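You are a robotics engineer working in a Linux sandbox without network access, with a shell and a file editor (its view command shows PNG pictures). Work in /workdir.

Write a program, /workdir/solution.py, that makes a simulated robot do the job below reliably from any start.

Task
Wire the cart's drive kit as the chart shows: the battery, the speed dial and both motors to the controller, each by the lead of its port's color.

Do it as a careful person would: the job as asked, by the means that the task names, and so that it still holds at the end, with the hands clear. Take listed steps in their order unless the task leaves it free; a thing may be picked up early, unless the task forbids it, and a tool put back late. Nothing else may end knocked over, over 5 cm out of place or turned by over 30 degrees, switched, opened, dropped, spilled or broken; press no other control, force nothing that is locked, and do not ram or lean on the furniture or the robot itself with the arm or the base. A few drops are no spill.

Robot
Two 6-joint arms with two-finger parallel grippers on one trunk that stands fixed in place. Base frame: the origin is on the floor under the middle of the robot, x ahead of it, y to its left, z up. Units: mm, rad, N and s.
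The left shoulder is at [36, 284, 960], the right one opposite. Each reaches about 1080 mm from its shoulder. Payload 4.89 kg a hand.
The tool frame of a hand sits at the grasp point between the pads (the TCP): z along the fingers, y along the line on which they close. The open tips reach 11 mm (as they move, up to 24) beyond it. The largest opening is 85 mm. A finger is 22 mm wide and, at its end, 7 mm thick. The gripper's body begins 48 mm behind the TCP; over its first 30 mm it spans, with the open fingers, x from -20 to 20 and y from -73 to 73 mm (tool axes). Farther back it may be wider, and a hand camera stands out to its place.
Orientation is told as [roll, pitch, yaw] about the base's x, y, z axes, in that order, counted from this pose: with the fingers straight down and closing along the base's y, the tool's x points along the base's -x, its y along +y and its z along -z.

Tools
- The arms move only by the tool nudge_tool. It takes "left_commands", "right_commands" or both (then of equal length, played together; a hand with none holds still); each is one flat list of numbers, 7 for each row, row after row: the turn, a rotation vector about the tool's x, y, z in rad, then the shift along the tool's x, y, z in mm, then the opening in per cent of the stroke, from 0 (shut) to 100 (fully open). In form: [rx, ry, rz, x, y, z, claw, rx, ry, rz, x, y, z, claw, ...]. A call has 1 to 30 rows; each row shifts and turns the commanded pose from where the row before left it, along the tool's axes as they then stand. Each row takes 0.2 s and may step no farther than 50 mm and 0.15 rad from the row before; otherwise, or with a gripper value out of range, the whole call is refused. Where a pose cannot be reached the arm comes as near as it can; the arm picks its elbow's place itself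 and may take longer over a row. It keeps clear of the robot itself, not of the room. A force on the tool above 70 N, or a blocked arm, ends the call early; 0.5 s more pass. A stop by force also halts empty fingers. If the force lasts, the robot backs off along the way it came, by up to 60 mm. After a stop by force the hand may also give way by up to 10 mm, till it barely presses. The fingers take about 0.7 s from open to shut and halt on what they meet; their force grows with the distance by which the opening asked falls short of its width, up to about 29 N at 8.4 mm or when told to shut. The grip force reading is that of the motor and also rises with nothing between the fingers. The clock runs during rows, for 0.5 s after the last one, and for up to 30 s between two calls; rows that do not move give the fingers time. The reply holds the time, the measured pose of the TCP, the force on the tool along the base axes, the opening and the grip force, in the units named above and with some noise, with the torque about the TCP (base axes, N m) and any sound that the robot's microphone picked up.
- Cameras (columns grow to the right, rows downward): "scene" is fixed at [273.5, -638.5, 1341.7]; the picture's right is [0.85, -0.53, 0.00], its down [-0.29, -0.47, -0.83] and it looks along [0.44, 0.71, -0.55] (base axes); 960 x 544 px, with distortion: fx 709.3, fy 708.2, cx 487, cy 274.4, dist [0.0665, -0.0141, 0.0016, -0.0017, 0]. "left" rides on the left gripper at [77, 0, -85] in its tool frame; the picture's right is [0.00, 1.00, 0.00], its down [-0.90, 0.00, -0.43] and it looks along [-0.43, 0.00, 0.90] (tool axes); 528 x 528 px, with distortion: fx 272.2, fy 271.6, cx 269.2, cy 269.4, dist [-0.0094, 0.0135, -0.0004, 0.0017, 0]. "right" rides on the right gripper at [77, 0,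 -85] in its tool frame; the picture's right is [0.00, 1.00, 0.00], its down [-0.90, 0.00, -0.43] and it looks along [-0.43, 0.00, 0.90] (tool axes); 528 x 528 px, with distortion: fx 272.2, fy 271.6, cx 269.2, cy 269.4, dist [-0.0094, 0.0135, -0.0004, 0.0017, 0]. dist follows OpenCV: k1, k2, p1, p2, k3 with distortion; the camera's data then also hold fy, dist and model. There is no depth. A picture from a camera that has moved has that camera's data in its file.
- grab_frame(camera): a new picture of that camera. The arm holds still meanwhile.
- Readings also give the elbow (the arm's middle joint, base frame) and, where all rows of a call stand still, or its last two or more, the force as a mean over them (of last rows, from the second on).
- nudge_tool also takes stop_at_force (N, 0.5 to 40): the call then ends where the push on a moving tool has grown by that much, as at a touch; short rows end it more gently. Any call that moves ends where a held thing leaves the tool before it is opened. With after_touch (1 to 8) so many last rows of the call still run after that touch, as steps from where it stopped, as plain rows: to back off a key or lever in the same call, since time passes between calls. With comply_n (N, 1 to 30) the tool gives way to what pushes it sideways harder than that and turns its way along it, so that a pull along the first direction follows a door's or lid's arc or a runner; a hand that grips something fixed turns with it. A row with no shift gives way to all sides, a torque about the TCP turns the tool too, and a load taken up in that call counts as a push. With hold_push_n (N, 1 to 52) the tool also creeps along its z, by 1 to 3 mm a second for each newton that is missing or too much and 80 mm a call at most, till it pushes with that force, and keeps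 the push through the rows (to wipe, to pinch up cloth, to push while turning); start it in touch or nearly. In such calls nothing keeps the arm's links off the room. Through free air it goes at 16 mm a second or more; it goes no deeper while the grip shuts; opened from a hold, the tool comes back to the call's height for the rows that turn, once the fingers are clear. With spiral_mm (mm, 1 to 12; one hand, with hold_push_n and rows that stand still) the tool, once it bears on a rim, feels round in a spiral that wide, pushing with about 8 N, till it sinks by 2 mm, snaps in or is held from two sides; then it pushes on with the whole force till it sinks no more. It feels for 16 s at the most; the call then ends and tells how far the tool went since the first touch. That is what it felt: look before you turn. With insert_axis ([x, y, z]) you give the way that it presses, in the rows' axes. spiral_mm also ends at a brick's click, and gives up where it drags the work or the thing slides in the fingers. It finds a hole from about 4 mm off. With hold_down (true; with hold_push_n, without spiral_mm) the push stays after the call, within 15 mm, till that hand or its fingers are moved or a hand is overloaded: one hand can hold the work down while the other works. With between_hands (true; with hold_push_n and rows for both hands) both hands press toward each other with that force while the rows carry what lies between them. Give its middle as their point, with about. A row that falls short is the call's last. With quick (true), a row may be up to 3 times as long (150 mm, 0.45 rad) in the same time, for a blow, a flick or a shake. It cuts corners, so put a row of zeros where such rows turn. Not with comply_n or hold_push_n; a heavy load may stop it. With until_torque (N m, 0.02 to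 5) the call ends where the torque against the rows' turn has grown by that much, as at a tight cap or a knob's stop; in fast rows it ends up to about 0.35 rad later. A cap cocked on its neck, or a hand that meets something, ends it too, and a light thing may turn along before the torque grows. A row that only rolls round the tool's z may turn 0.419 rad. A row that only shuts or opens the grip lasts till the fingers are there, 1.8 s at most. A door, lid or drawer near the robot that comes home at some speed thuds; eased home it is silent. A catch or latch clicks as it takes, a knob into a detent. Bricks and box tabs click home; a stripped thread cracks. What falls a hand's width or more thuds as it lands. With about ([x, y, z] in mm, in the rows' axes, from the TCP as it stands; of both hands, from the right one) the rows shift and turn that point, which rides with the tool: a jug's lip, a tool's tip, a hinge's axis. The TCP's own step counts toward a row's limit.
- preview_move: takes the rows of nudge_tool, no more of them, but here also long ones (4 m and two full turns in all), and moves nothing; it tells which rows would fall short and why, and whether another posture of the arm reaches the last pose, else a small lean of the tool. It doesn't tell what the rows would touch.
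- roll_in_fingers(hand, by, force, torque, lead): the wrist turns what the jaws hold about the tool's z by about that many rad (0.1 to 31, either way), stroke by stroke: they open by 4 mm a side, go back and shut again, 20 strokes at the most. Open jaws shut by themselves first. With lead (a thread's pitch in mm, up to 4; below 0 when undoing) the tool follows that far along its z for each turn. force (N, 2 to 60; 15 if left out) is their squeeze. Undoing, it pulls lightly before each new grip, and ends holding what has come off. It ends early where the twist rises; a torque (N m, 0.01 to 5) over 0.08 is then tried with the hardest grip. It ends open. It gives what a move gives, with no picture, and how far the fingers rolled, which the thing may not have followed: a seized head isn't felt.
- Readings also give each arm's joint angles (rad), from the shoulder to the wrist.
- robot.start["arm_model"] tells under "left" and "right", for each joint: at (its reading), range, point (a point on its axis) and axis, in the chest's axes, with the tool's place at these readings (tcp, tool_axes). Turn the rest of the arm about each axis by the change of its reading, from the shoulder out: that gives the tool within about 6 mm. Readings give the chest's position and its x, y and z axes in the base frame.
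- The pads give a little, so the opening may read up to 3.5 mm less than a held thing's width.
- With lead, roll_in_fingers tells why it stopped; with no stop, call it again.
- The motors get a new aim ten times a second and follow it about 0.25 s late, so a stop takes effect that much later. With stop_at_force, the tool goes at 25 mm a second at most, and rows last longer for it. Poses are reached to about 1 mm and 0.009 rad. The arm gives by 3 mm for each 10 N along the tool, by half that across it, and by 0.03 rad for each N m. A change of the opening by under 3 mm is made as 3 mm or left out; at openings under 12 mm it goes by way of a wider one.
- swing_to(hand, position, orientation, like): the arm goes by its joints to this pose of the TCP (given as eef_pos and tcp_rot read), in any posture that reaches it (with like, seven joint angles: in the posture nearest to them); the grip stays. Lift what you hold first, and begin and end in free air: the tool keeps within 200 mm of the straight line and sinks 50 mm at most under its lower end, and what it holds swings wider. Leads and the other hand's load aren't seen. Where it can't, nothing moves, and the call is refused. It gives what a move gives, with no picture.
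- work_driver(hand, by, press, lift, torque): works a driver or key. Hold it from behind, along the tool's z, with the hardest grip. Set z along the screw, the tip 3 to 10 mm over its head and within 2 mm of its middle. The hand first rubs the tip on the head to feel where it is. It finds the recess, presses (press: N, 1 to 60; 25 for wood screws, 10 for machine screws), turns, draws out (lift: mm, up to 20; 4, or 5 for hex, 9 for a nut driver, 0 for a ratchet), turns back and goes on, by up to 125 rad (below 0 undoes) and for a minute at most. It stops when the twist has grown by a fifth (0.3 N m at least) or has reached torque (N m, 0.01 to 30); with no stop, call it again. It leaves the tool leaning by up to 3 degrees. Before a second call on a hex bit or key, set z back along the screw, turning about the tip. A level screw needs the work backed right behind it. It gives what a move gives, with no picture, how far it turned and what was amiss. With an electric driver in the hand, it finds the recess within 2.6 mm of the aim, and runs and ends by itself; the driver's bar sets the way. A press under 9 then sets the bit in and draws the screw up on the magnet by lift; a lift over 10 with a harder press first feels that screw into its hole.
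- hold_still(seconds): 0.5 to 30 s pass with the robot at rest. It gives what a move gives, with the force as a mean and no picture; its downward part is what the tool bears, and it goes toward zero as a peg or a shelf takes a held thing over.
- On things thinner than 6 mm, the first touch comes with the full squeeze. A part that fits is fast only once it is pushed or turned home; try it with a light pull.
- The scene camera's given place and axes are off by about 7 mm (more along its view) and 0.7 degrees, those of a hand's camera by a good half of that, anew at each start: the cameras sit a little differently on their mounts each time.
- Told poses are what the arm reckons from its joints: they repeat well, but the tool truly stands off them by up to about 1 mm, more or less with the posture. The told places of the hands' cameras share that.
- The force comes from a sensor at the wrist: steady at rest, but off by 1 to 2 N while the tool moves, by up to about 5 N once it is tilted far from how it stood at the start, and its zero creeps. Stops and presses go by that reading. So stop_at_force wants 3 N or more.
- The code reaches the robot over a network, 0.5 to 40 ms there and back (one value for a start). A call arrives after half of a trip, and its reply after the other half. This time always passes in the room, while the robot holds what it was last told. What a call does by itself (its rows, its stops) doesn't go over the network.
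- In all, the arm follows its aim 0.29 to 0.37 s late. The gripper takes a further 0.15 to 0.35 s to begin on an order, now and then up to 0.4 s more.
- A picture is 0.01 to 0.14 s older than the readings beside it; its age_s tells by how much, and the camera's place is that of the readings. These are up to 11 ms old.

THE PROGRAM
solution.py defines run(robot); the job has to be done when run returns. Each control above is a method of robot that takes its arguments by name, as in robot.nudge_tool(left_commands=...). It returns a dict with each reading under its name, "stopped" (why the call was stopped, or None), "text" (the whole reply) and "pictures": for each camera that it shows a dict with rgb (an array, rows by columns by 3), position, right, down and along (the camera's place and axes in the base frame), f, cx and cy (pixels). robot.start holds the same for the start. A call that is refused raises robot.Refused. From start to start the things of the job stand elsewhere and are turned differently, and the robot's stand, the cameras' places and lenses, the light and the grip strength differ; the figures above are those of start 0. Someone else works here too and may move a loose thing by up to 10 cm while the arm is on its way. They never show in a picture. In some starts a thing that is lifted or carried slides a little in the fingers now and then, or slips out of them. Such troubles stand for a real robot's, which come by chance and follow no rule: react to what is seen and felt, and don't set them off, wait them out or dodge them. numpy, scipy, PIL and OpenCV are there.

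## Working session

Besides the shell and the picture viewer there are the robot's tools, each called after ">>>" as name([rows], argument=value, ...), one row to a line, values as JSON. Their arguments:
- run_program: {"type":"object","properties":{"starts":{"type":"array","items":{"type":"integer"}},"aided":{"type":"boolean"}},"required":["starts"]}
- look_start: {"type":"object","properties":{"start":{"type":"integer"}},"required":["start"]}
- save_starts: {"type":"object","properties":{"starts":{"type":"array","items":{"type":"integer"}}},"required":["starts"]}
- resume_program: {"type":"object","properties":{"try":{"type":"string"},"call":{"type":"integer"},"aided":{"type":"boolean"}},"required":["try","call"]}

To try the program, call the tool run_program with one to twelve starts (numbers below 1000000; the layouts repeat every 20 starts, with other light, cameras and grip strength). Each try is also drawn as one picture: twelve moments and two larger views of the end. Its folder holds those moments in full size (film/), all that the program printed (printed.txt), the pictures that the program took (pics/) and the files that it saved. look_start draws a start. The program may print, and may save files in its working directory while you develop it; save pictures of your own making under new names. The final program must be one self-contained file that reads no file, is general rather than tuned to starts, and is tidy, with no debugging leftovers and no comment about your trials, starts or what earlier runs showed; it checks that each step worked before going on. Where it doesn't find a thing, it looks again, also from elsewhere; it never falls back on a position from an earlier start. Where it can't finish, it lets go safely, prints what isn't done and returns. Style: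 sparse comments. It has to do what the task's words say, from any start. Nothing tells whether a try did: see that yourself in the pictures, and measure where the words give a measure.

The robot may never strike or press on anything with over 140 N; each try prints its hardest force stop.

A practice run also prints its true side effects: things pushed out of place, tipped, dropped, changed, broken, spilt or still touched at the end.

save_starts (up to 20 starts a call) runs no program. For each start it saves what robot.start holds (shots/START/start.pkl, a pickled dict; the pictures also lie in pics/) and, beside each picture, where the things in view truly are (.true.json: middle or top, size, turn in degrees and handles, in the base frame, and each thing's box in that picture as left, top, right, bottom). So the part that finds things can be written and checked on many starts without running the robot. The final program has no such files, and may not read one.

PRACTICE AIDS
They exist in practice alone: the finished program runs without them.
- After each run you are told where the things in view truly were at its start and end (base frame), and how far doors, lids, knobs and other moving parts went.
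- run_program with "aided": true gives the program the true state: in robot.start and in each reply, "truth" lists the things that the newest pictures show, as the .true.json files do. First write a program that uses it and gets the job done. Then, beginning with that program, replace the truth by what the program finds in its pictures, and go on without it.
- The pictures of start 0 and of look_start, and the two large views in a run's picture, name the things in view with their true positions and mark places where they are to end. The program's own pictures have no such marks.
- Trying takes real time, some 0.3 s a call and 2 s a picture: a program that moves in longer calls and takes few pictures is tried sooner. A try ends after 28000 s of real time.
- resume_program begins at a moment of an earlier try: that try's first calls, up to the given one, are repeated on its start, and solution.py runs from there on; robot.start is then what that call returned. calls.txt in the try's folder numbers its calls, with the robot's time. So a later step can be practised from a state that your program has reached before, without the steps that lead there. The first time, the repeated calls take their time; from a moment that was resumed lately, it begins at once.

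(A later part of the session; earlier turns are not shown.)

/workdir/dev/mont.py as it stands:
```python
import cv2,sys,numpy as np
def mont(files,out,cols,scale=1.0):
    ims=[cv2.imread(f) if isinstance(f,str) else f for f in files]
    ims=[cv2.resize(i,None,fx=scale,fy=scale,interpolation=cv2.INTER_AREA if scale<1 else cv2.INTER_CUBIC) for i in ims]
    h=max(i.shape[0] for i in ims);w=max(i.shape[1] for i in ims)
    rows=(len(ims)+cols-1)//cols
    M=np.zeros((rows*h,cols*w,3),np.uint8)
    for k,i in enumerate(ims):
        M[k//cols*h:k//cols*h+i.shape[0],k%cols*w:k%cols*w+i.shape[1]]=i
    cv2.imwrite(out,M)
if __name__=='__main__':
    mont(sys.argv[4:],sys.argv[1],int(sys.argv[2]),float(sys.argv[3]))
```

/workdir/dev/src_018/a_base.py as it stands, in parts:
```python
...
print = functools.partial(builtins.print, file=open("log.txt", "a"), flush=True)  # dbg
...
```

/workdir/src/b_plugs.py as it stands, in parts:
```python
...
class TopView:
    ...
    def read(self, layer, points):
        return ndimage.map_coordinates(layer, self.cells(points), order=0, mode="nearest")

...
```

```bash
cd /workdir && cat src/d_job.py
```

```text
# ---------------------------------------------------------------- the job

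class Wiring:
    def __init__(self, hands, kit, sounds):
        self.hands, self.kit, self.sounds = hands, kit, sounds
        self.working = None
        self.tried, self.goes, self.freed = Counter(), Counter(), Counter()
        self.strained = set()  # the filled ports whose plugs may have been pulled at
        global FAULT; FAULT = np.random.default_rng(int(abs(kit.middle[1]) * 1e4))  # dbg

    def use(self, hand):
        if self.working not in (None, hand):
            self.working.park()
        self.working = hand

    def view(self, left, ahead=-50.0):
        if not self.working or self.working.sign * left < -40:
            self.use(self.hands[0] if left > 0 else self.hands[1])
        hand = self.working
        hand.opening = STROKE
        hand.arrive((self.kit.at(ahead, left, 230), tool_axes(self.kit.yaw)), within=4)
        view = TopView(hand.look(), self.kit)
        print("view", hand.side, round(left), [(p.colour[0], *self.kit.local(p.centre)[:2].round().astype(int).tolist(), round(np.degrees(p.yaw))) for p in view.plugs])  # dbg
        return view

    def find(self, colour, side):
        """A loose plug of this colour, if possible the one at that side of the bench, and a view of it."""
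        first = 200.0 * side
        for anchor in self.kit.anchors(colour):
            first = np.clip(self.kit.local(anchor)[1] + 300 * side, -170, 170)
        for left, ahead in ((first, -50), (first - 200 * side, -85), (-200 * side, -60), (290 * side, -85)):
            view = self.view(left, ahead)
            plug = max(view.loose(colour), key=lambda plug: side * plug.centre[1], default=None)
            if plug and abs(self.kit.local(plug.centre)[1] - left) > 130:
                view = self.view(self.kit.local(plug.centre)[1])
                plug = min(view.loose(colour), key=lambda new: np.linalg.norm(new.centre - plug.centre), default=None)
            if plug:
                return view, plug
        return None, None

    def choose(self, colour, grips, pluggers=()):
        """The best (hand, grip) that is in reach; what was tried before counts for less."""
        options = [(grip.score - 1.5 * self.tried[colour, grip.kind] + 0.2 * (hand is self.working)
                    + 10 * (grip.firm and hand in pluggers), hand, grip)
                   for grip in grips for hand in self.hands if hand.reaches(grip.place, grip.axes)]
        if not options:
            print("  no grip")  # dbg
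            return None, None
        _, hand, grip = max(options, key=lambda option: option[0])
        self.tried[colour, grip.kind] += 1
        print(" ", colour, hand.side, "grip", grip.kind, grip.opening, grip.firm, round(grip.score, 1))  # dbg
        return hand, grip

    def back_off(self, hand):
        out = hand.aim - 70 * hand.aim_axes[:, 2]
        hand.move((out, hand.aim_axes), (at_least(out, self.kit.table + 170), hand.aim_axes))

    def let_go(self, hand, opening=22.0):
        hand.grip(opening)
        self.back_off(hand)

    def hover(self, hand, grip):
        self.use(hand)
        hand.opening = grip.opening
        over = grip.place - 120 * grip.axes[:, 2]
        return hand.arrive((at_least(over, self.kit.table + 190), grip.axes), (over, grip.axes),
                           (grip.place - 48 * grip.axes[:, 2], grip.axes), within=2)

    def close(self, hand, grip):
        """Lowers the fingers till they touch and shuts them. True if they then hold something."""
        along = grip.axes[:, 2]
        hand.arrive((grip.place - 28 * along, grip.axes), within=0.7)
        if hand.shift(22 * along, step=5, guard=5):
            hand.shift(((grip.place - hand.aim) @ along + 3.5) * along, step=1.5, guard=4)
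        print("  touch", hand.stop is not None, "past", round((hand.place - grip.place) @ along, 1), end="")  # dbg
        if (hand.place - grip.place) @ along < -6:
            return False
        hand.shift(-LIFT_OFF * along)
        hand.grip(0)
        print("  gap", hand.gap, hand.force.round(1))  # dbg
        if 0.4 * grip.width < hand.gap < grip.width + 5:
            return True
        hand.grip(grip.opening)
        return False

    def take(self, hand, plug, grip):
        """Grips a plug where a last look finds it. Returns it in the tool frame, or None."""
        if self.hover(hand, grip):
            seen, overlap = fit_plug(hand.look(), plug, (3, 3, 0.1, 0.1, 0.01))
            turn = wrap(seen.yaw - plug.yaw)
            print("  hover", ((seen.centre - plug.centre) @ plug.axes).round(1), round(np.degrees(turn), 1), round(overlap, 2), end="")  # dbg
            if overlap > 0.6 and np.linalg.norm(seen.centre - plug.centre) < 6 and abs(turn) < deg(12):
                spin = Rotation.from_rotvec(turn * UP).as_matrix()
                grip = replace(grip, place=seen.centre + spin @ (grip.place - plug.centre), axes=spin @ grip.axes)
                if self.close(hand, grip):
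                    held = seen.carried((hand.place, hand.axes), TOOL)
                    return Plug(plug.colour, held.centre * (1, 0, 1), unit(held.axis * (1, 0, 1)))
        print("  not taken")  # dbg
        self.back_off(hand)
        return None

    def tow(self, hand, *poses, step=10):
        """Moves a held lead, stopping before it pulls plugs out. True if it got there and is still held."""
        if hand.holding and FAULT.random() < 0.0 and (n := FAULT.integers(1, len(poses) + 1)):  # dbg
            hand.move(*poses[:n], step=step, turn=0.1, guard=PULL_LIMIT); hand.grip(22); hand.grip(0)  # dbg
            print("  FAULT at", self.kit.local(hand.place).round()); return False  # dbg
        arrived = hand.move(*poses, step=step, turn=0.1, guard=PULL_LIMIT)
        print("  tow stopped", hand.gap, hand.stop, self.kit.local(hand.place).round()) if not arrived else 0  # dbg
        if not arrived and hand.holding:
            self.strained |= self.kit.filled
        return arrived and hand.holding

    def carry(self, hand, held, goal, height):
        """Carries a held plug to above the goal, if it can round the front of wired loops in the way."""
        kit = self.kit
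        place, axes = pose_for(held, goal)
        end = kit.local(place)
        height += end[2] - kit.local(goal.centre)[2]
        above = kit.at(min(end[0], -75), end[1], height), axes
        lifted = hand.aim - 25 * hand.aim_axes[:, 2], hand.aim_axes
        start = kit.local(lifted[0])
        if kit.strands_between(start, end):
            way = [(min(start[0], -110), 0.0, 0.15), (-205, 0.2, 0.5), (-205, 1.0, 0.8)]
            way = [(kit.at(ahead, start[1] + gone * (end[1] - start[1]), height + 15), partly(lifted[1], axes, turned))
                   for ahead, gone, turned in way]
            if self.tow(hand, lifted, *way, above):
                return True
            lifted = hand.aim + np.clip(-110 - kit.local(hand.aim)[0], 0, 50) * kit.inward, hand.aim_axes
            start = kit.local(lifted[0])
        way = [(kit.at(min(start[0], -80), 0.6 * start[1] + 0.4 * end[1], max(height, start[2] - 25)), lifted[1]),
               (kit.at(min(end[0], -90), end[1], height), partly(lifted[1], axes, 0.5))]
        return hand.holding and self.tow(hand, lifted, *way, above)

    def set_down(self, hand, height):
        if hand.holding:
            if hand.shift(UP * min(height + 4 - hand.aim[2], 0), step=5, guard=5):
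                hand.shift(-6 * UP, step=1.5, guard=4)
            hand.shift(LIFT_OFF * UP)
        self.let_go(hand)

    def lay(self, hand, held, view, plug, allowed):
        """Lays a held plug in a free spot near where it is."""
        kit = self.kit
        now = held.carried(TOOL, (hand.place, hand.axes))
        ahead, _, height = kit.local(now.centre)
        if ahead > -40 and height < 2 * BARREL_R:
            # So near the units the grip is shallow: it drags the plug better than it lifts it.
            hand.shift((-55 - ahead) * kit.inward, step=3, guard=PULL_LIMIT)

        def possible(laid):
            anchors = kit.anchors(held.colour)
            slack = all(np.linalg.norm(laid.at(-BARREL_HALF - BOOT) - anchor) < LEAD_LENGTH - 30 for anchor in anchors)
            # Backing up a loose lead could push its other end off the bench.
            backed = not anchors and now.axis @ kit.along > 0.5 and (now.centre - laid.centre) @ kit.along > 20
            return slack and not backed and allowed(laid) and hand.reaches(*pose_for(held, laid))

        goal = free_spot(view, plug, Plug(held.colour, now.centre, direction(now.yaw)), possible) if hand.holding else None
        print("  lay", goal and (kit.local(goal.centre).round(), round(np.degrees(goal.yaw))))  # dbg
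        if goal:
            self.carry(hand, held, goal, 32)
        self.set_down(hand, kit.table + TIP + 2)

    def aim_at(self, hand, held, port):
        """Looks at the held plug and the port together. Returns both as they are seen, or None."""
        kit = self.kit
        shot = hand.look()
        pose = hand.place, hand.axes
        guess = held.carried(TOOL, pose)
        seen, overlap = fit_plug(shot, guess, (1.5, 1.0, 0.1, 0.01, 0.01))
        rim = DISC_R * np.array([np.cos(t) * kit.along + np.sin(t) * UP for t in np.linspace(0, 6, 12)])
        pixel = hole_centre(shot, held.colour, cv2.fitEllipse(np.float32(shot.project(port + rim))))
        hole = port if pixel is None else shot.on_plane(pixel, port, kit.inward)
        print("  sight", ((seen.centre - guess.centre) @ guess.axes).round(1), round(overlap, 2), "hole", (hole - port)[1:].round(1), pixel is not None, "gap", hand.gap)  # dbg
        if overlap < 0.6 or np.linalg.norm(seen.centre - guess.centre) > 7:
            return None, None
        seen = replace(seen, axis=guess.axis)
        pitch = pitch_by_boot(shot, seen)
        print("  pitch", np.degrees(pitch).round(1), end="")  # dbg
        # The hand follows a raised pin only a little, to stay clear of the units.
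        axis = seen.moved((0, 0, 0, 0, min(pitch, deg(3)))).axis
        centre = seen.centre + (BARREL_HALF + PIN / 2) * (seen.moved((0, 0, 0, 0, pitch)).axis - axis)
        return Plug(held.colour, centre, axis).carried(pose, TOOL), hole if np.linalg.norm(hole - port) < 3 else port

    def press_in(self, hand, home):
        """Presses the held plug in, harder once its pin has entered. True if it snaps home."""
        inward = self.kit.inward
        self.sounds.discard("snap")
        for force in (15, 22, 26):
            hand.press(inward, force)
            print("  %d:" % force, (hand.place - home).round(1), end="")  # dbg
            if (home - hand.place) @ inward > PIN - 3 or (force > 15 and "snap" in self.sounds):
                break
        print("  ", hand.force.round(), hand.side, "snap" in self.sounds or "NO SNAP")  # dbg
        hand.press(inward, 5)
        return "snap" in self.sounds

    def push_home(self, hand, held, port):
        """Brings a held plug to its port and pushes it in. True once it sits there."""
        inward = self.kit.inward
        for higher in (0.0, 2.5, -2.5):
            home, axes = pose_for(held, seated_plug(self.kit, held.colour, port))
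            if not hand.arrive((home - STAND_OFF * inward, axes), within=2, step=10, guard=PULL_LIMIT):
                return False
            seen, hole = self.aim_at(hand, held, port)
            if seen is None:
                return False
            home, axes = pose_for(seen, seated_plug(self.kit, held.colour, hole + higher * UP))
            if not hand.arrive((home - (PIN + 6) * inward, axes), within=0.6, step=10, guard=PULL_LIMIT):
                return False
            hand.shift(12 * inward, step=1.5, guard=4)
            if self.press_in(hand, home):
                return True
            hand.shift(-22 * inward, step=3)
        return False

    def press_again(self, colour, index, out):
        """Takes hold of a plug that is seen in its port and presses it home. False if the fingers find none."""
        kit = self.kit
        home, axes = firm_pose(seated_plug(kit, colour, kit.ports[colour][index]))
        hand = max(self.hands, key=lambda hand: (hand.reaches(home, axes), hand.sign * home[1]))
        grip = Grip(home - max(out, 0) * kit.inward, axes, 22, 2 * BARREL_R, True, 0, ())
        found = True
        if self.hover(hand, grip) and hand.arrive((grip.place, axes), step=5, guard=5):
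            hand.grip(0)
            found = hand.gap > BARREL_R
            if found:
                self.press_in(hand, home)
        print("  again", colour, index, out, found)  # dbg
        self.let_go(hand)
        return found

    def pull(self, colour, side, plug, port):
        """Draws a lead along by its cord to bring its end into the open. False if there is no place to take it."""
        kit = self.kit
        target = kit.local(port)[1]
        view = self.view((kit.local(plug.centre)[1] + target) / 2 if plug else target, -75)
        if plug:
            end = plug.centre
        else:
            own = view.cover[colour] > 0.45
            cells = kit.at(0, 0, CORD_R) + view.ahead[own, None] * kit.inward + view.left[own, None] * kit.along
            if len(cells) < 100:
                return False
            origin = (kit.anchors(colour) or [kit.at(-100, -500 * side, 0)])[0]
            end = cells[np.linalg.norm(cells - origin, axis=1).argmax()]
            end = end + 40 * unit(end - origin) * (1, 1, 0)
        pulls = plan_pulls(view, colour, end, port)
        hand, grip = self.choose(colour, [grip for grip, _ in pulls])
        if grip is None:
            return False
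        if self.hover(hand, grip) and self.close(hand, grip):
            shift = next(shift for other, shift in pulls if other is grip)
            lifted = hand.aim - 18 * grip.axes[:, 2]
            self.tow(hand, (lifted, grip.axes), (lifted + shift, grip.axes), step=5)
            print("  pulled", kit.local(grip.place).round(), shift.round(), hand.stop)  # dbg
            self.set_down(hand, kit.table + TIP + 2)
        else:
            self.back_off(hand)
        return True

    def attempt(self, colour):
        """One go at one end of a lead: seats its plug, or moves it to where it is better to take."""
        kit = self.kit
        free = kit.free(colour)
        side = FIRST_SIDE[colour] if len(free) == 2 else 2 * free[0] - 1
        view, plug = self.find(colour, side)
        index = free[-1] if (plug.axis @ kit.along if plug else side) > 0 else free[0]
        port = kit.ports[colour][index]
        if plug and len(free) == 1 and view.caught(colour) and self.freed[colour] < 2:
            self.freed[colour] += 1
            print("  caught")  # dbg
            if self.pull(colour, side, plug, port):
                return
        pluggers = [hand for hand in self.hands if hand.reaches(*firm_pose(seated_plug(kit, colour, port)))]
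        hand, grip = self.choose(colour, plan_grips(view, plug) if plug else [], pluggers)
        if grip is None:
            self.pull(colour, side, plug, port)
            return
        held = self.take(hand, plug, grip)
        if held is None:
            return
        depth = TIP - held.at(-held.centre[0] / held.axis[0])[2]
        firm = grip.firm and abs(hand.gap - PINCHED) < 1.5 and depth > 1.0
        print("  infirm", depth.round(1)) if grip.firm and not firm else 0  # dbg
        if firm and hand in pluggers:
            if self.carry(hand, held, seated_plug(kit, colour, port), 60) and self.push_home(hand, held, port):
                kit.filled.add((colour, index))
                self.let_go(hand)
                return
            print("  not seated", hand.stop, hand.gap)  # dbg
        self.lay(hand, held, view, plug, lambda laid: any(other.reaches(*firm_pose(laid)) for other in pluggers))

    def make_way(self, side):
        """Moves plugs that lie close to the units, and the blue one that the red lead's loop would cover."""
        kit = self.kit
        red_end = kit.local(kit.ports["red"][1])[1]

        def awkward(plug, margin=0):
            ahead, left, _ = kit.local(plug.centre)
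            return ahead > -50 - margin or (plug.colour == "blue" and side > 0 and left < red_end + 60 + margin)

        for _ in range(4):
            view = self.view(210 * side, -65)
            for plug in view.plugs:
                if side * kit.local(plug.centre)[1] > 60 and awkward(plug):
                    hand, grip = self.choose(plug.colour, plan_grips(view, plug))
                    if grip:
                        break
            else:
                return
            if held := self.take(hand, plug, grip):
                self.lay(hand, held, view, plug, lambda laid: not awkward(laid, 20))

    def check(self):
        """Looks at every port and notes which hold their plug. True if all plugs were seen to be home."""
        kit = self.kit
        self.sounds.discard("pop")
        last = not any(kit.free(colour) for colour in HUES)
        right_end, left_end = kit.span
        lefts = np.linspace(right_end + 70, left_end - 70, 3)
        shots = [self.view(left, -40).shot for left in lefts]
        doubtful = []
        for colour, index in product(HUES, (0, 1)):
            port = kit.ports[colour][index]
            shot = shots[np.abs(lefts - kit.local(port)[1]).argmin()]
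            if not filled_port(shot, kit, colour, port):
                print("check: empty", colour, index) if (colour, index) in kit.filled else 0  # dbg
                kit.filled.discard((colour, index))
            elif (out := standing_out(shot, kit, colour, port)) > 2 or (colour, index) not in kit.filled:
                doubtful.append((colour, index, out))
            elif last and out > -1 and (colour, index) in self.strained:
                doubtful.append((colour, index, out))
        for colour, index, out in doubtful:
            kit.filled.discard((colour, index))
            self.strained.discard((colour, index))
            if self.press_again(colour, index, out):
                kit.filled.add((colour, index))
        return not doubtful and not any(kit.free(colour) for colour in HUES)

    def work(self):
        for side in (-1, 1):
            self.make_way(side)
        for limit in (9, 14, 19, 24):
            while colour := next((name for name in HUES if self.kit.free(name) and self.goes[name] < limit), None):
                self.goes[colour] += 1
                self.attempt(colour)
                if "pop" in self.sounds:
                    self.check()
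            if self.check():
                break
        self.use(None)


def run(robot):
    sounds = set()
    hands = [Hand(robot, side, sounds) for side in ("left", "right")]
    kit = survey(hands)
    if kit is None:
        print("Not done: the eight ports were not all found, so nothing is wired.")
        return
    import pickle; pickle.dump(([h.mount for h in hands], kit.__dict__), open("cal.pkl", "wb"))  # dbg
    job = Wiring(hands, kit, sounds)
    job.work()
    builtins.print("wired", len(kit.filled), "grips", sum(job.tried.values()))  # dbg
    for colour in HUES:
        if kit.free(colour):
            print(f"Not done: the {colour} lead is in {2 - len(kit.free(colour))} of its 2 ports.")
```

```bash
cd /workdir && ls runs | tail -20 && cat runs/019_start47/log.txt | head -120 && cat dev/tops.py dev/lg.sh dev/tv.py
```

```text
016_start6
016_start8
017_start10
017_start11
017_start12
017_start15
017_start16
017_start17
017_start19
017_start8
018_start20
018_start22
018_start27
018_start33
018_start36
018_start38
019_start40
019_start41
019_start42
019_start47
view right -210 [('r', -92, -146, -90), ('y', -152, -165, -93), ('b', -44, -258, -90), ('g', -205, -209, -89)]
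  blue right grip (-3, 0, 15, False) 19 False 4.0
  hover [ 0.3  1.2 -0. ] -0.8 0.95  touch True past 0.5  gap 13.0 [0.6 0.4 1.2]
  lay (array([ -85., -263.,    7.]), -90)
view right -210 [('r', -92, -145, -89), ('y', -151, -165, -93), ('b', -84, -265, -96), ('g', -205, -209, -89)]
view left 210 [('r', -90, 278, 90), ('y', -124, 258, 87), ('b', -41, 157, 87), ('g', -212, 216, 91)]
  blue left grip (-3, 0, -20, False) 19 False 3.2
  hover [ 0.9  1.5 -0. ] -0.1 0.96  touch True past 0.5  gap 13.0 [ 1.7 -1.7  3. ]
  lay (array([-165.,  247.,    7.]), 87)
view left 210 [('r', -90, 278, 90), ('y', -124, 258, 86), ('b', -168, 248, 91), ('g', -212, 216, 91)]
view left 200 [('r', -90, 278, 90), ('y', -124, 259, 86), ('b', -167, 248, 91), ('g', -212, 216, 91)]
  red left grip (-3, 10, 0, False) 22 True 7.7
  hover [-0.   0.5 -0. ] 0.3 0.94  touch True past -0.0  gap 13.0 [ 0.  -1.2  0.7]
  sight [-0.6  0.3 -0. ] 0.92 hole [-0.  0.] True gap 13.3
  pitch 1.1  15: [-3.7 -0.3  0.8]   <heard: snap>  22: [ 0.9 -0.1  1.1]   [-20.   1.   5.] left True
view right -138 [('r', -92, -193, -78), ('y', -152, -165, -94), ('b', -78, -166, -78), ('g', -204, -209, -89)]
  red right grip (6, 0, 20, False) 19 False 2.3
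  hover [ 0.6  0.2 -0. ] -0.6 0.95  touch True past 0.4  gap 13.7 [ 0.3 -0.4  0.4]
  lay (array([-110., -198.,    7.]), -79)
view right -138 [('r', -112, -196, -84), ('y', -152, -166, -93), ('b', -77, -167, -77), ('g', -205, -209, -89)]
  red right grip (-7, 10, 0, False) 22 True 7.3
  hover [ 0.   0.8 -0. ] -0.4 0.95  touch True past 0.1  gap 13.0 [-0.1  0.3  0.5]
  sight [-1.  -0.4 -0. ] 0.92 hole [-0.4  0.4] True gap 13.3
  pitch -1.1  15: [-3.6  0.4  0.1]   <heard: snap>  22: [1.3 0.3 0.1]   [-19.  -1.   4.] right True
view right -200 [('y', -152, -164, -93), ('b', -78, -167, -77), ('g', -205, -209, -89)]
  yellow right grip (-3, 10, 0, False) 22 True 7.7
  hover [ 1.5  1.6 -0. ] -1.7 0.92  touch True past 0.3  gap 14.0 [ 0.  -0.5 -0.2]
  sight [-0.2 -0.   0. ] 0.91 hole [-0.1  0.3] True gap 14.0
  pitch 2.7  15: [-1.6  0.6  0.6]   <heard: snap>  22: [3.1 0.6 0.5]   [-18.   2.   2.] right True
view left 147 [('y', -139, 202, 80), ('b', -167, 247, 94), ('g', -212, 216, 91)]
  caught
view left 109 [('y', -139, 202, 80), ('b', -168, 248, 94), ('b', -78, -166, -77), ('g', -213, 216, 91)]
  no grip
  yellow left grip (-7, 10, 0, False) 22 True 7.3
  hover [-0.1  1.   0. ] 0.1 0.93  touch True past 0.1  gap 13.0 [ 0.3 -1.5  0.6]
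  sight [-0.6  0.2 -0. ] 0.89 hole [ 0.2 -0. ] True gap 13.0
  pitch -0.5  15: [-4.9 -0.2  0.6]   <heard: snap>  22: [ 0.2 -0.   0.7]   [-22.   4.   7.] left True
view left 200 [('b', -200, 197, 68), ('g', -212, 216, 91)]
  blue left grip (-27.0, 10, 15, False) 14 False -0.2
  hover [ 0.7  0.6 -0. ] -0.6 0.94  touch True past -0.4   <heard: thud>  gap 0.0 [-1.  -0.1  0. ]
   <heard: thud>  not taken
view left 200 []
view left 0 [('b', -89, -189, -88)]
view right -189 [('b', -88, -189, -87)]
  blue right grip (1, 10, 0, False) 22 True 7.0
  hover [ 0.2  0.7 -0. ] -0.6 0.95  touch True past 0.1  gap 13.0 [-0.2  0.3  0. ]
  sight [-0.6 -0.1  0. ] 0.95 hole [-0.   0.3] True gap 13.0
  pitch -2.3  15: [-3.2  0.5 -0.6]   <heard: snap>  22: [ 1.3  0.5 -0.4]   [-19.  -1.   1.] right True
view left 170 [('b', -222, 182, 147)]
  blue left grip (-3, 10, 0, False) 22 True 7.7
  hover [1.  0.5 0. ] 0.6 0.95  touch True past 0.1  gap 13.3 [-0.1 -0.6 -0.1]
  sight [-2.5  0.1 -0. ] 0.94 hole [ 0.1 -0.2] True gap 13.0
  pitch -1.7  15: [-3.2 -0.3  0. ]   <heard: snap>  22: [ 1.5 -0.3  0.2]   [-20.  -1.   5.] left True
view right -200 []
view right 0 []
view left 200 []
view right -290 []
  no grip
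view right -258 []
view right -200 []
view right 0 []
view left 200 []
view right -290 []
  no grip
view right -258 []
view right -200 []
view right 0 []
view left 200 []
view right -290 []
  no grip
view right -258 []
view right -200 []
view right 0 []
view left 200 []
view right -290 []
  no grip
view right -258 []
view right -200 []
view right 0 []
view left 200 []
view right -290 []
  no grip
view right -258 []
view right -200 []
view right 0 []
view left 200 []
view right -290 []
  no grip
view right -258 []
view right -200 []
view right 0 []
view left 200 []
view right -290 []
  no grip
view right -258 []
view right -200 []
view right 0 []
view left 200 []
view right -290 []
  no grip
view right -258 []
view right -200 []
view right 0 []
view left 200 []
view right -290 []
  no grip
view right -258 []
view right -188 []
view right 7 []
view left 202 []
view right -200 []
view right 0 []
view left 200 []
view right -290 []
  no grip
view right -258 []
view right -200 []
view right 0 []
view left 200 []
view right -290 []
import sys,glob,json,cv2,numpy as np; sys.path[:0]=['dev']
from mont import mont
# top views of runs, turned so that the units are at the top
out=[]
args=sys.argv[1:]; sel=None
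if ':' in args[-1]: sel=slice(*[int(x) if x else None for x in args.pop().split(':')])
for d in args:
    ims=[]
    for f in sorted(glob.glob(d+'/pics/*t.png'))[2:]:
        c=json.load(open(f[:-4]+'.json'))
        if c['position'][2]>1035 and c['along'][2]<-0.88:
            im=cv2.imread(f)[0:310][::-1,::-1].astype(float); im=np.clip(im*150/np.percentile(im,70),0,255).astype('uint8')
            cv2.putText(im,d.split('start')[1]+' '+f.split('/')[-1][:-4],(5,300),0,.5,(255,255,255),1); ims.append(im)
    out+=ims[sel] if sel else ims
mont(out,'v/a.jpg',4 if len(out)>6 else min(3,len(out)),.8 if len(out)>6 else 1)
#!/bin/bash
for d in "$@"; do echo "== $d"; grep -E "NO SNAP|pop|thud|check|not |no grip|pulled|stopped|infirm|again|REFUSED|26:|Not done|left the" $d/log.txt | cut -c1-150; done
import sys,glob,json,pickle,os,cv2,numpy as np; sys.path[:0]=['dev','.']
import solution as S, io_
from mont import mont
S.print=print
def top_files(d):
    out=[]
    for f in sorted(glob.glob(d+'/pics/*t.png'))[2:]:
        c=json.load(open(f[:-4]+'.json'))
        if c['position'][2]>1035 and c['along'][2]<-0.88: out.append(f)
    return out
def load(d,f):
    mounts,kd=pickle.load(open(d+'/cal.pkl','rb'))
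    kit=S.Kit(**{k:kd[k] for k in ('ports','inward','middle','table')})
    return S.Shot(io_.load(f),mounts[0 if 'left' in os.path.basename(f) else 1]),kit
if __name__=='__main__':
    d=sys.argv[1]; fs=top_files(d); sel=[int(a) for a in sys.argv[2:]]
    S.VERBOSE=True; out=[]
    for i in sel:
        f=fs[i]; shot,kit=load(d,f); print(i,f)
        v=S.TopView(shot,kit)
        im=cv2.imread(f).astype(float); im=np.clip(im*150/np.percentile(im[:300],70),0,255).astype('uint8')
        im=cv2.resize(im,None,fx=1.5,fy=1.5,interpolation=cv2.INTER_CUBIC)
        for p in v.plugs:
            a,b=(shot.project(p.at(np.array([0.,34.])))*1.5).astype(int)
            cv2.arrowedLine(im,tuple(a.tolist()),tuple(b.tolist()),(255,255,255),1,tipLength=.25)
        im=im[0:465][::-1,::-1].copy(); cv2.putText(im,f'{i} '+os.path.basename(f)[:-4],(5,455),0,.5,(255,255,255),1); out.append(im)
    mont(out,'v/a.jpg',2 if len(out)>1 else 1,1)
    if os.path.exists('log.txt'): os.remove('log.txt')
```

```bash
cd /workdir && python dev/tops.py runs/019_start47 0:16 && ls -la v/a.jpg
```

```text
-rw-r--r-- 1 agent agent 451114 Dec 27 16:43 v/a.jpg
```

View /workdir/v/a.jpg

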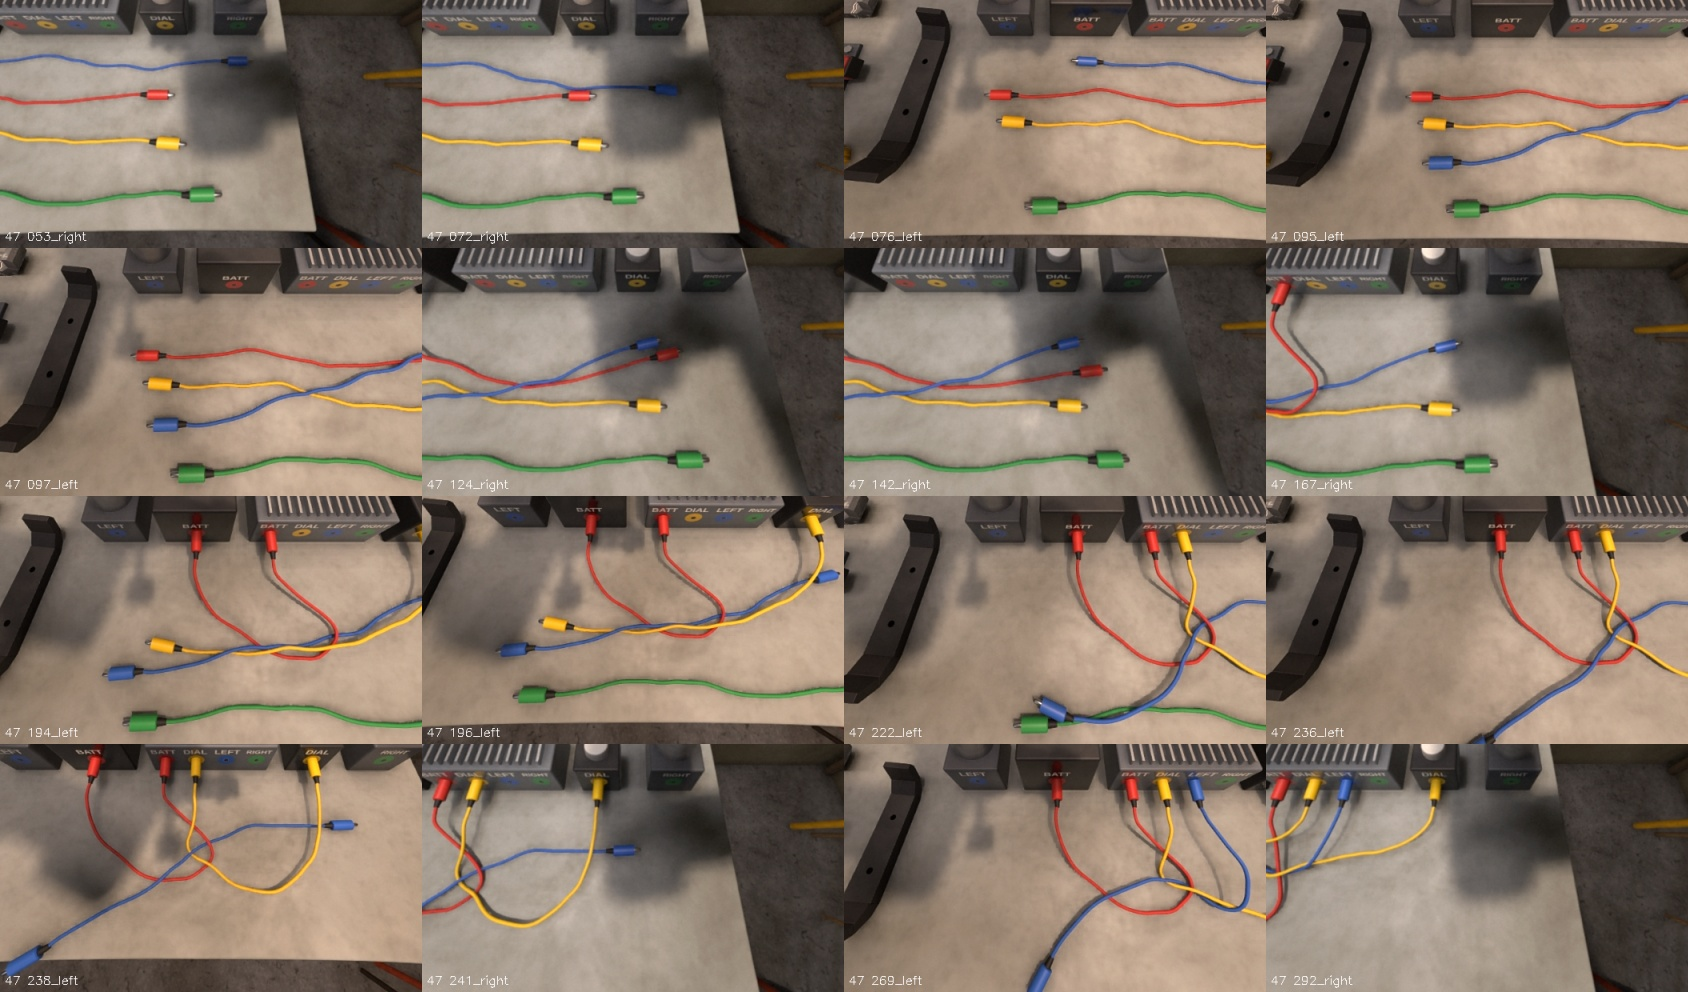

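```bash
cd /workdir && python - <<'E'
import glob,re,os
best={}
for d in sorted(glob.glob('runs/0*_start*')):
    n=int(d.split('/')[1][:3]); s=int(d.split('start')[1])%20
    if n>=12 and os.path.exists(d+'/log.txt'): best[s]=d
for s in sorted(best):
    d=best[s]; L=open(d+'/log.txt').read().splitlines()
    print('==',s,d)
    for l in L:
        if l.startswith('view left 200') or 'red left grip (-3, 10' in l: break
        if l.startswith('view') and '210' in l[:16]: print('  ',re.sub(r"[()',]",'',l[5:]))
        if ' lay' in l: print('     ',re.sub(r"array|[()',]| +",' ',l))
E
```

```text
== 0 runs/019_start40
   right -210 [r -109 -278 -89 y -82 -121 -93 b -92 -214 -92 g -191 -208 -89]
   left 210 [r -46 135 62 y -63 302 87 b -119 209 92 g -200 216 91]
       lay    [-160.  198.  7.]   61 
   left 210 [r -161 201 72 y -66 302 87 b -119 209 92 g -200 216 91]
       lay    [-120.  243.  7.]   92 
   left 210 [r -161 201 72 y -66 302 87 b -120 243 93 g -200 215 91]
== 1 runs/019_start41
   right -210 [r -108 -243 -89 y -143 -125 -87 b -46 -114 -86 g -173 -207 -85]
       lay    [ -80.  -118.  7.]   -87 
   right -210 [r -108 -243 -90 y -143 -125 -87 b -81 -117 -87 g -173 -206 -86]
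   left 210 [r -112 182 90 y -168 299 93 b -74 307 93 g -207 217 95]
== 2 runs/019_start42
   right -210 [r -113 -114 -90 y -67 -289 -89 b -53 -206 -90 g -204 -223 -95]
   left 210 [r -109 309 90 y -71 136 90 b -56 218 90 g -168 199 85]
       lay    [-75.  252.  7.]   65 
   left 210 [r -109 309 90 y -71 135 89 b -75 258 79 g -168 199 85]
== 3 runs/016_start3
   right -210 [r -98 -195 -89 r -233 -347 61 y -148 -151 -85 b -65 -194 -93 g -208 -166 -97]
   left 210 [r -104 230 91 y -192 271 96 b -41 230 87 g -155 252 87]
       lay    [-80.  283.  7.]   86 
   left 210 [r -104 229 91 y -192 271 96 b -80 284 87 g -155 252 87]
== 4 runs/016_start4
   right -210 [r -110 -235 -90 r -233 -347 61 y -143 -164 -92 b -72 -133 -95 g -179 -238 -88]
   left 210 [r -107 189 90 y -124 259 87 b -37 289 85 g -193 186 92]
       lay    [-80.  292.  7.]   85 
   left 210 [r -108 189 90 y -124 259 88 b -80 294 87 g -193 186 92]
== 5 runs/016_start5
   right -210 [r -89 -168 -87 y -119 -279 -90 b -78 -234 -96 g -192 -268 -92]
   left 210 [r -129 254 94 y -127 144 94 b -37 188 85 g -177 155 88]
       lay    [-80.  243.  7.]   84 
   left 210 [r -129 254 94 y -127 144 94 b -79 245 88 g -177 155 88]
== 6 runs/016_start6
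   right -210 [r -41 -134 -90 y -45 -295 -80 b -112 -220 -87 g -178 -269 -87]
       lay    [-150.  -158.  7.]   -92 
   right -210 [r -154 -157 -97 y -45 -295 -79 b -112 -220 -87 g -178 -270 -87]
       lay    [ -80.  -303.  7.]   -82 
   right -210 [r -154 -157 -97 r -233 -348 61 y -82 -304 -82 b -112 -220 -87 g -178 -269 -87]
   left 210 [r -37 248 80 y -120 119 98 b -74 193 98 g -198 154 93]
       lay    [-80.  257.  7.]   79 
   left 210 [r -83 258 82 y -121 119 98 b -74 192 99 g -199 154 93]
       lay    [-125.  242.  7.]   98 
   left 210 [r -83 258 82 y -121 120 96 b -129 242 100 g -199 155 93]
== 7 runs/019_start47
   right -210 [r -92 -146 -90 y -152 -165 -93 b -44 -258 -90 g -205 -209 -89]
       lay    [ -85.  -263.  7.]   -90 
   right -210 [r -92 -145 -89 y -151 -165 -93 b -84 -265 -96 g -205 -209 -89]
   left 210 [r -90 278 90 y -124 258 87 b -41 157 87 g -212 216 91]
       lay    [-165.  247.  7.]   87 
   left 210 [r -90 278 90 y -124 258 86 b -168 248 91 g -212 216 91]
== 8 runs/017_start8
   right -210 [r -88 -123 -97 y -146 -153 -97 b -102 -223 -92 g -207 -200 -92]
   left 210 [r -36 298 83 y -94 269 83 b -85 201 88 g -190 224 88]
       lay    [-120.  317.  7.]   83 
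   left 210 [r -122 318 87 y -93 269 84 b -87 202 88 g -190 224 88]
       lay    [-160.  272.  7.]   88 
   left 210 [r -122 319 89 y -97 269 89 b -160 273 98 g -189 224 88]
== 10 runs/017_start10
   right -210 [r -71 -263 -88 y -129 -265 -89 b -49 -126 -82 g -190 -196 -95]
       lay    [-170.  -247.  7.]   -84 
   right -210 [r -71 -265 -87 y -130 -266 -89 b -170 -249 -89 g -190 -198 -95]
   left 210 [r -96 159 90 y -134 159 91 b -79 162 78 g -150 225 85]
== 11 runs/017_start11
   right -210 [r -100 -198 -89 y -150 -274 -92 b -60 -124 -95 g -206 -198 -96]
   left 210 [r -106 227 91 y -128 151 87 b -24 298 86 g -162 224 85]
       lay    [-80.  307.  7.]   86 
   left 210 [r -107 227 91 y -128 150 87 b -83 307 88 g -163 224 84]
== 12 runs/017_start12
   right -210 [r -90 -119 -87 r -236 -347 61 y -132 -204 -93 b -33 -169 -90 g -140 -283 -83]
       lay    [ -75.  -183.  7.]   -66 
   right -210 [r -89 -120 -85 r -234 -348 61 y -132 -205 -92 b -77 -185 -70 g -140 -283 -84]
   left 210 [r -112 305 93 y -117 221 88 b -29 226 80 g -189 139 97]
       lay    [-75.  262.  7.]   54 
   left 210 [r -112 304 93 y -116 221 88 b -27 226 78 g -188 138 97]
       lay    [-75.  262.  7.]   54 
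   left 210 [r -112 305 93 y -117 221 88 b -26 225 77 g -189 139 97]
   left 210 [r -112 304 93 y -117 221 89 b -23 224 76 g -188 138 97]
       lay    [-75.  262.  7.]   50 
== 13 runs/018_start33
   right -210 [r -90 -265 -96 y -137 -288 -92 b -17 -149 -59 g -195 -190 -91]
       lay    [-170.  -253.  7.]   -57 
   right -210 [r -90 -264 -96 y -140 -288 -92 b -176 -259 -72 g -194 -190 -91]
   left 210 [r -37 157 83 y -121 136 88 b -93 141 73 g -189 235 89]
       lay    [-80.  207.  7.]   83 
   left 210 [r -88 210 89 y -121 136 87 b -93 141 71 g -189 235 90]
       lay    [-125.  242.  7.]   72 
   left 210 [r -115 312 81 y -121 136 88 b -125 243 -107 g -189 235 90]
== 15 runs/017_start15
   right -210 [r -42 -120 -86 r -231 -348 62 y -126 -213 -91 b -107 -282 -94 g -173 -256 -87]
       lay    [ -75.  -163.  7.]   -62 
   right -210 [r -76 -165 -71 r -231 -347 61 y -126 -213 -91 b -110 -282 -95 g -173 -256 -87]
   left 210 [r -64 251 91 y -120 212 90 b -73 141 87 g -193 167 93]
       lay    [-155.  242.  7.]   88 
   left 210 [r -65 253 90 y -121 212 90 b -155 243 90 g -194 168 93]
== 16 runs/018_start36
   right -210 [r -110 -118 -79 y -123 -281 -86 b -31 -114 -90 g -173 -212 -92]
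       lay    [ -75.  -163.  7.]   -66 
   right -210 [r -110 -118 -79 y -123 -281 -86 b -74 -164 -74 g -172 -212 -92]
   left 210 [r -130 300 97 y -142 142 96 b -29 248 77 g -160 212 88]
       lay    [-80.  262.  7.]   77 
   left 210 [r -129 300 98 y -142 142 96 b -82 263 78 g -160 212 88]
== 17 runs/017_start17
   right -210 [r -67 -296 -85 r -235 -348 62 y -121 -256 -87 b -64 -201 -89 g -167 -241 -88]
   left 210 [r -107 127 95 y -141 169 93 b -74 223 91 g -183 184 92]
== 18 runs/018_start38
   right -210 [r -30 -105 -87 y -40 -280 -91 b -69 -169 -84 g -190 -217 -91]
       lay    [ -85.  -283.  7.]   -91 
   right -210 [r -32 -106 -84 y -85 -283 -101 y -54 70 110 g -190 -217 -90]
       lay    [-110.  -118.  7.]   -83 
   right -210 [r -54 -105 -89 y -86 -283 -96 y -53 53 -85 b -72 -170 -84 g -190 -217 -91]
   left 210 [r -35 317 90 y -71 135 105 y -70 -68 -109 b -114 253 96 g -186 207 89]
       lay    [-85.  317.  7.]   90 
   left 210 [r -87 318 91 y -72 136 100 y -67 -66 -109 b -114 253 96 g -186 207 89]
== 19 runs/017_start19
   right -210 [r -97 -214 -90 y -148 -241 -89 b -47 -270 -88 g -187 -258 -87]
       lay    [ -85.  -278.  7.]   -89 
   right -210 [r -97 -214 -89 y -148 -240 -89 b -85 -277 -89 g -186 -258 -87]
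   left 210 [r -93 211 90 y -157 184 91 b -54 145 89 g -207 165 93]
       lay    [-130.  247.  7.]   89 
   left 210 [r -94 211 90 y -157 184 91 b -131 248 90 g -207 166 93]
```

```bash
cd /workdir && python - <<'E'
import glob,re,os,ast
for d in sorted(glob.glob('runs/01[6-9]_start*')):
    L=open(d+'/log.txt').read().splitlines()
    tr={1:[],-1:[]}; far=[]
    for l in L:
        if l.startswith('  green '): break
        if l.startswith('view'):
            ps=ast.literal_eval(l[l.index('['):])
            for c,a,y,yaw in ps:
                if c=='g':
                    t=tr[1 if y>0 else -1]
                    if not t or abs(t[-1][0]-a)+abs(t[-1][1]-y)>4: t.append((a,y))
                elif a<-185 and y>-340 and (c,a//6,y//6) not in [(f[0],f[1]//6,f[2]//6) for f in far]: far.append((c,a,y))
    print(d[5:],'L',tr[1],'R',tr[-1],'| far',far)
E
```

```text
016_start1 L [(-206, 217)] R [(-173, -205)] | far []
016_start3 L [(-155, 252), (-151, 253), (-134, 252), (-134, 264)] R [(-208, -166), (-202, -169), (-194, -162), (-209, -126), (-208, -137)] | far [('y', -192, 271)]
016_start4 L [(-193, 186)] R [(-179, -238)] | far []
016_start5 L [(-177, 155)] R [(-192, -268)] | far []
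016_start6 L [(-198, 154)] R [(-178, -269)] | far []
016_start8 L [(-190, 224)] R [(-207, -200)] | far []
017_start10 L [(-150, 225)] R [(-190, -196), (-191, -190), (-194, -187), (-180, -135)] | far [('r', -195, 41)]
017_start11 L [(-162, 224)] R [(-206, -198)] | far []
017_start12 L [(-189, 139), (-192, 137)] R [(-140, -283)] | far []
017_start15 L [(-193, 167), (-197, 168)] R [(-173, -256)] | far []
017_start16 L [(-160, 211)] R [(-173, -212)] | far [('y', -191, 70), ('y', -196, 65)]
017_start17 L [(-183, 184)] R [(-167, -241)] | far []
017_start19 L [(-207, 165)] R [(-187, -258)] | far []
017_start8 L [(-190, 224)] R [(-207, -200)] | far []
018_start20 L [(-199, 215)] R [(-191, -208)] | far []
018_start22 L [(-168, 200)] R [(-204, -223)] | far []
018_start27 L [(-212, 216)] R [(-205, -209)] | far []
018_start33 L [(-189, 235)] R [(-195, -190)] | far []
018_start36 L [(-160, 212)] R [(-173, -212)] | far []
018_start38 L [(-186, 207)] R [(-190, -217)] | far []
019_start40 L [(-200, 216)] R [(-191, -208)] | far []
019_start41 L [(-207, 217), (-201, 84)] R [(-173, -207), (-179, -206), (-167, -339)] | far []
019_start42 L [(-168, 199)] R [(-204, -223)] | far []
019_start47 L [(-212, 216)] R [(-205, -209)] | far [('b', -200, 197), ('b', -222, 182)]
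```

```bash
cd /workdir && cat runs/019_start41/log.txt | cut -c1-170 | head -70; python dev/tops.py runs/019_start41 0:12
```

```text
view right -210 [('r', -108, -243, -89), ('y', -143, -125, -87), ('b', -46, -114, -86), ('g', -173, -207, -85)]
  blue right grip (-3, 0, 15, False) 19 False 4.4
  hover [ 1.6 -0.2 -0. ] -0.7 0.95  touch True past 0.2  gap 13.2 [0.1 0.7 1.1]
  lay (array([ -80., -118.,    7.]), -87)
view right -210 [('r', -108, -243, -90), ('y', -143, -125, -87), ('b', -81, -117, -87), ('g', -173, -206, -86)]
view left 210 [('r', -112, 182, 90), ('y', -168, 299, 93), ('b', -74, 307, 93), ('g', -207, 217, 95)]
view left 200 [('r', -112, 182, 91), ('y', -168, 299, 93), ('b', -74, 307, 92), ('g', -207, 217, 95)]
  red left grip (-3, 10, 0, False) 22 True 7.7
  hover [ 0.3 -0.9 -0. ] -0.4 0.96  touch True past -0.2  gap 12.7 [-0.7 -0.8 -1.1]
  sight [-0.5  0.2 -0. ] 0.93 hole [-0.1  0.1] True gap 12.7
  pitch 1.1  15: [-2.9 -0.2  0.8]   <heard: snap>  22: [1.8 0.  0.7]   [-20.   1.   5.] left True
view right -138 [('r', -116, -192, -82), ('y', -143, -126, -87), ('b', -81, -118, -87), ('g', -173, -206, -85)]
  red right grip (-7, 10, 0, False) 22 True 7.3
  hover [ 0.4  0.2 -0. ] -0.3 0.96  touch True past -0.6  gap 12.7 [ 0.1 -0.3  0. ]
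  sight [-1.3  0.1 -0. ] 0.93 hole [-0. -0.] True gap 13.2
  pitch 0.6  15: [-3.5  0.3  0.4]   <heard: snap>  22: [1.3 0.3 0.6]   [-19.  -4.   5.] right True
view right -200 [('y', -143, -125, -87), ('b', -81, -117, -87), ('g', -173, -206, -86)]
  yellow right grip (-3, 10, 0, False) 22 True 7.7
  hover [ 2.4  0.  -0. ] -0.9 0.94  touch True past -0.3  gap 14.0 [ 0.3 -0.4  0. ]
  sight [-1.7 -0.5 -0. ] 0.9 hole [0. 0.] True gap 14.0
  pitch 1.7  15: [-3.1 -0.1  0.6]   <heard: snap>  22: [1.3 0.1 0.8]   [-20.  -2.   4.] right True
view left 147 [('y', -171, 188, 88), ('b', -74, 307, 92), ('b', -80, -118, -86), ('g', -207, 218, 94)]
  caught
view left 102 [('y', -171, 188, 88), ('b', -74, 307, 91), ('b', -81, -118, -87), ('g', -208, 217, 95)]
  yellow left grip (-6, 0) 18 False -2.6
  touch True past -0.4  gap 3.2 [ 0.4 -1.3 -0.8]
  pulled [-155.   11.   24.] [  -5. -178.    0.] None
view left 147 [('y', -173, 12, 79), ('b', -74, 307, 92), ('b', -80, -117, -86), ('g', -207, 218, 94)]
view left 12 [('y', -173, 12, 79), ('b', -81, -118, -87), ('g', -208, 218, 95), ('g', -179, -206, -84)]
  caught
view left 14 [('y', -173, 12, 79), ('b', -80, -118, -87), ('g', -208, 218, 95), ('g', -179, -207, -84)]
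  yellow left grip (-8, -5) 18 False -6.4
  touch True past -0.2  gap 3.2 [ 0.  -1.1  1.2]
  pulled [-188. -119.   24.] [  28. -132.    0.] None
view left 147 [('b', -74, 307, 92), ('b', -80, -117, -86), ('g', -201, 84, 95)]
view right -53 [('y', -161, -119, 82), ('b', -81, -117, -87), ('g', -202, 84, 95)]
  yellow right grip (-3, 0, 10, False) 22 False 6.2
  hover [ 0.   0.9 -0. ] 0.4 0.96  touch True past -0.0  gap 13.6 [ 0.6 -0.4 -0.2]
  lay (array([-135., -118.,    7.]), 83)
view left 147 [('b', -74, 307, 92), ('b', -80, -118, -86), ('g', -201, 84, 95)]
view right -53 [('y', -137, -118, 68), ('b', -82, -117, -87), ('g', -202, 84, 96)]
  yellow right grip (-7, 10, 0, False) 22 True 7.3
  hover [ 0.8  0.8 -0. ] -0.1 0.95  touch True past -0.3  gap 12.7 [0.1 0.3 0.5]
  sight [-0.8  0.1 -0. ] 0.91 hole [-0.1  0. ] True gap 12.7
  pitch 0.0  15: [-3.9  0.4  0.7]   <heard: snap>  22: [0.7 0.4 0.9]   [-21.  -3.   4.] right True
view left 200 [('b', -74, 306, 92), ('g', -201, 83, 96)]
  blue left grip (-3, 10, 0, False) 22 True 6.7
  hover [ 0.9 -0.9 -0. ] 0.5 0.95  touch True past -0.1  gap 12.7 [-0.9 -0.8  0.7]
  sight [-0.8  0.2  0. ] 0.87 hole [-0.1  0.1] True gap 12.7
  pitch 0.5  15: [-3.2  0.2  0.5]   <heard: snap>  22: [ 1.8 -0.   0.4]   [-20.   1.   4.] left True
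view left -28 [('b', -88, -81, -76), ('g', -201, 85, 95)]
  blue left grip (-7, 10, 0, False) 22 True 7.3
  hover [-1.1 -0.3 -0. ] -0.6 0.95  touch True past -0.3  gap 12.7 [ 0.7 -1.  -0.3]
  sight [1.7 0.8 0. ] 0.92 hole [0.2 0.6] True gap 13.2
  pitch 1.0  15: [-2.8  0.2  0.3]   <heard: snap>  22: [2.  0.3 0.2]   [-19.   4.   3.] left True
view right -200 [('g', -167, -339, -89)]
view right -339 [('g', -167, -339, -90)]
  green right grip (-3, 10, 0, False) 22 True 7.7
  hover [ 0.2 -0.2 -0. ] -0.1 0.93  touch True past -0.3  gap 12.7 [ 0.2  0.1 -0.5]
  sight [-0.8 -0.3  0. ] 0.79 hole [0.3 0.1] True gap 12.7
  pitch 0.6  15: [-4.  -0.2  1.2]   <heard: snap>  22: [ 1.  -0.5  1.3]   [-19.  -1.   7.] right True
view left 42 [('g', -201, 77, 96)]
  caught
view left 2 [('g', -201, 77, 96)]
  green left grip (-7, -1) 18 False -3.1
  touch True past -0.3  gap 3.2 [-0.3 -1.  -0.4]
  pulled [-179.  -20.   24.] [ 23. -96.   0.] None
view left 42 [('g', -162, -20, 59)]
  green left grip (1, 10, 0, False) 19 True 7.0
  hover [ 1.2 -0.7 -0. ] -1.0 0.96  touch True past -0.3  gap 12.7 [-0.1 -0.8  0.1]
```

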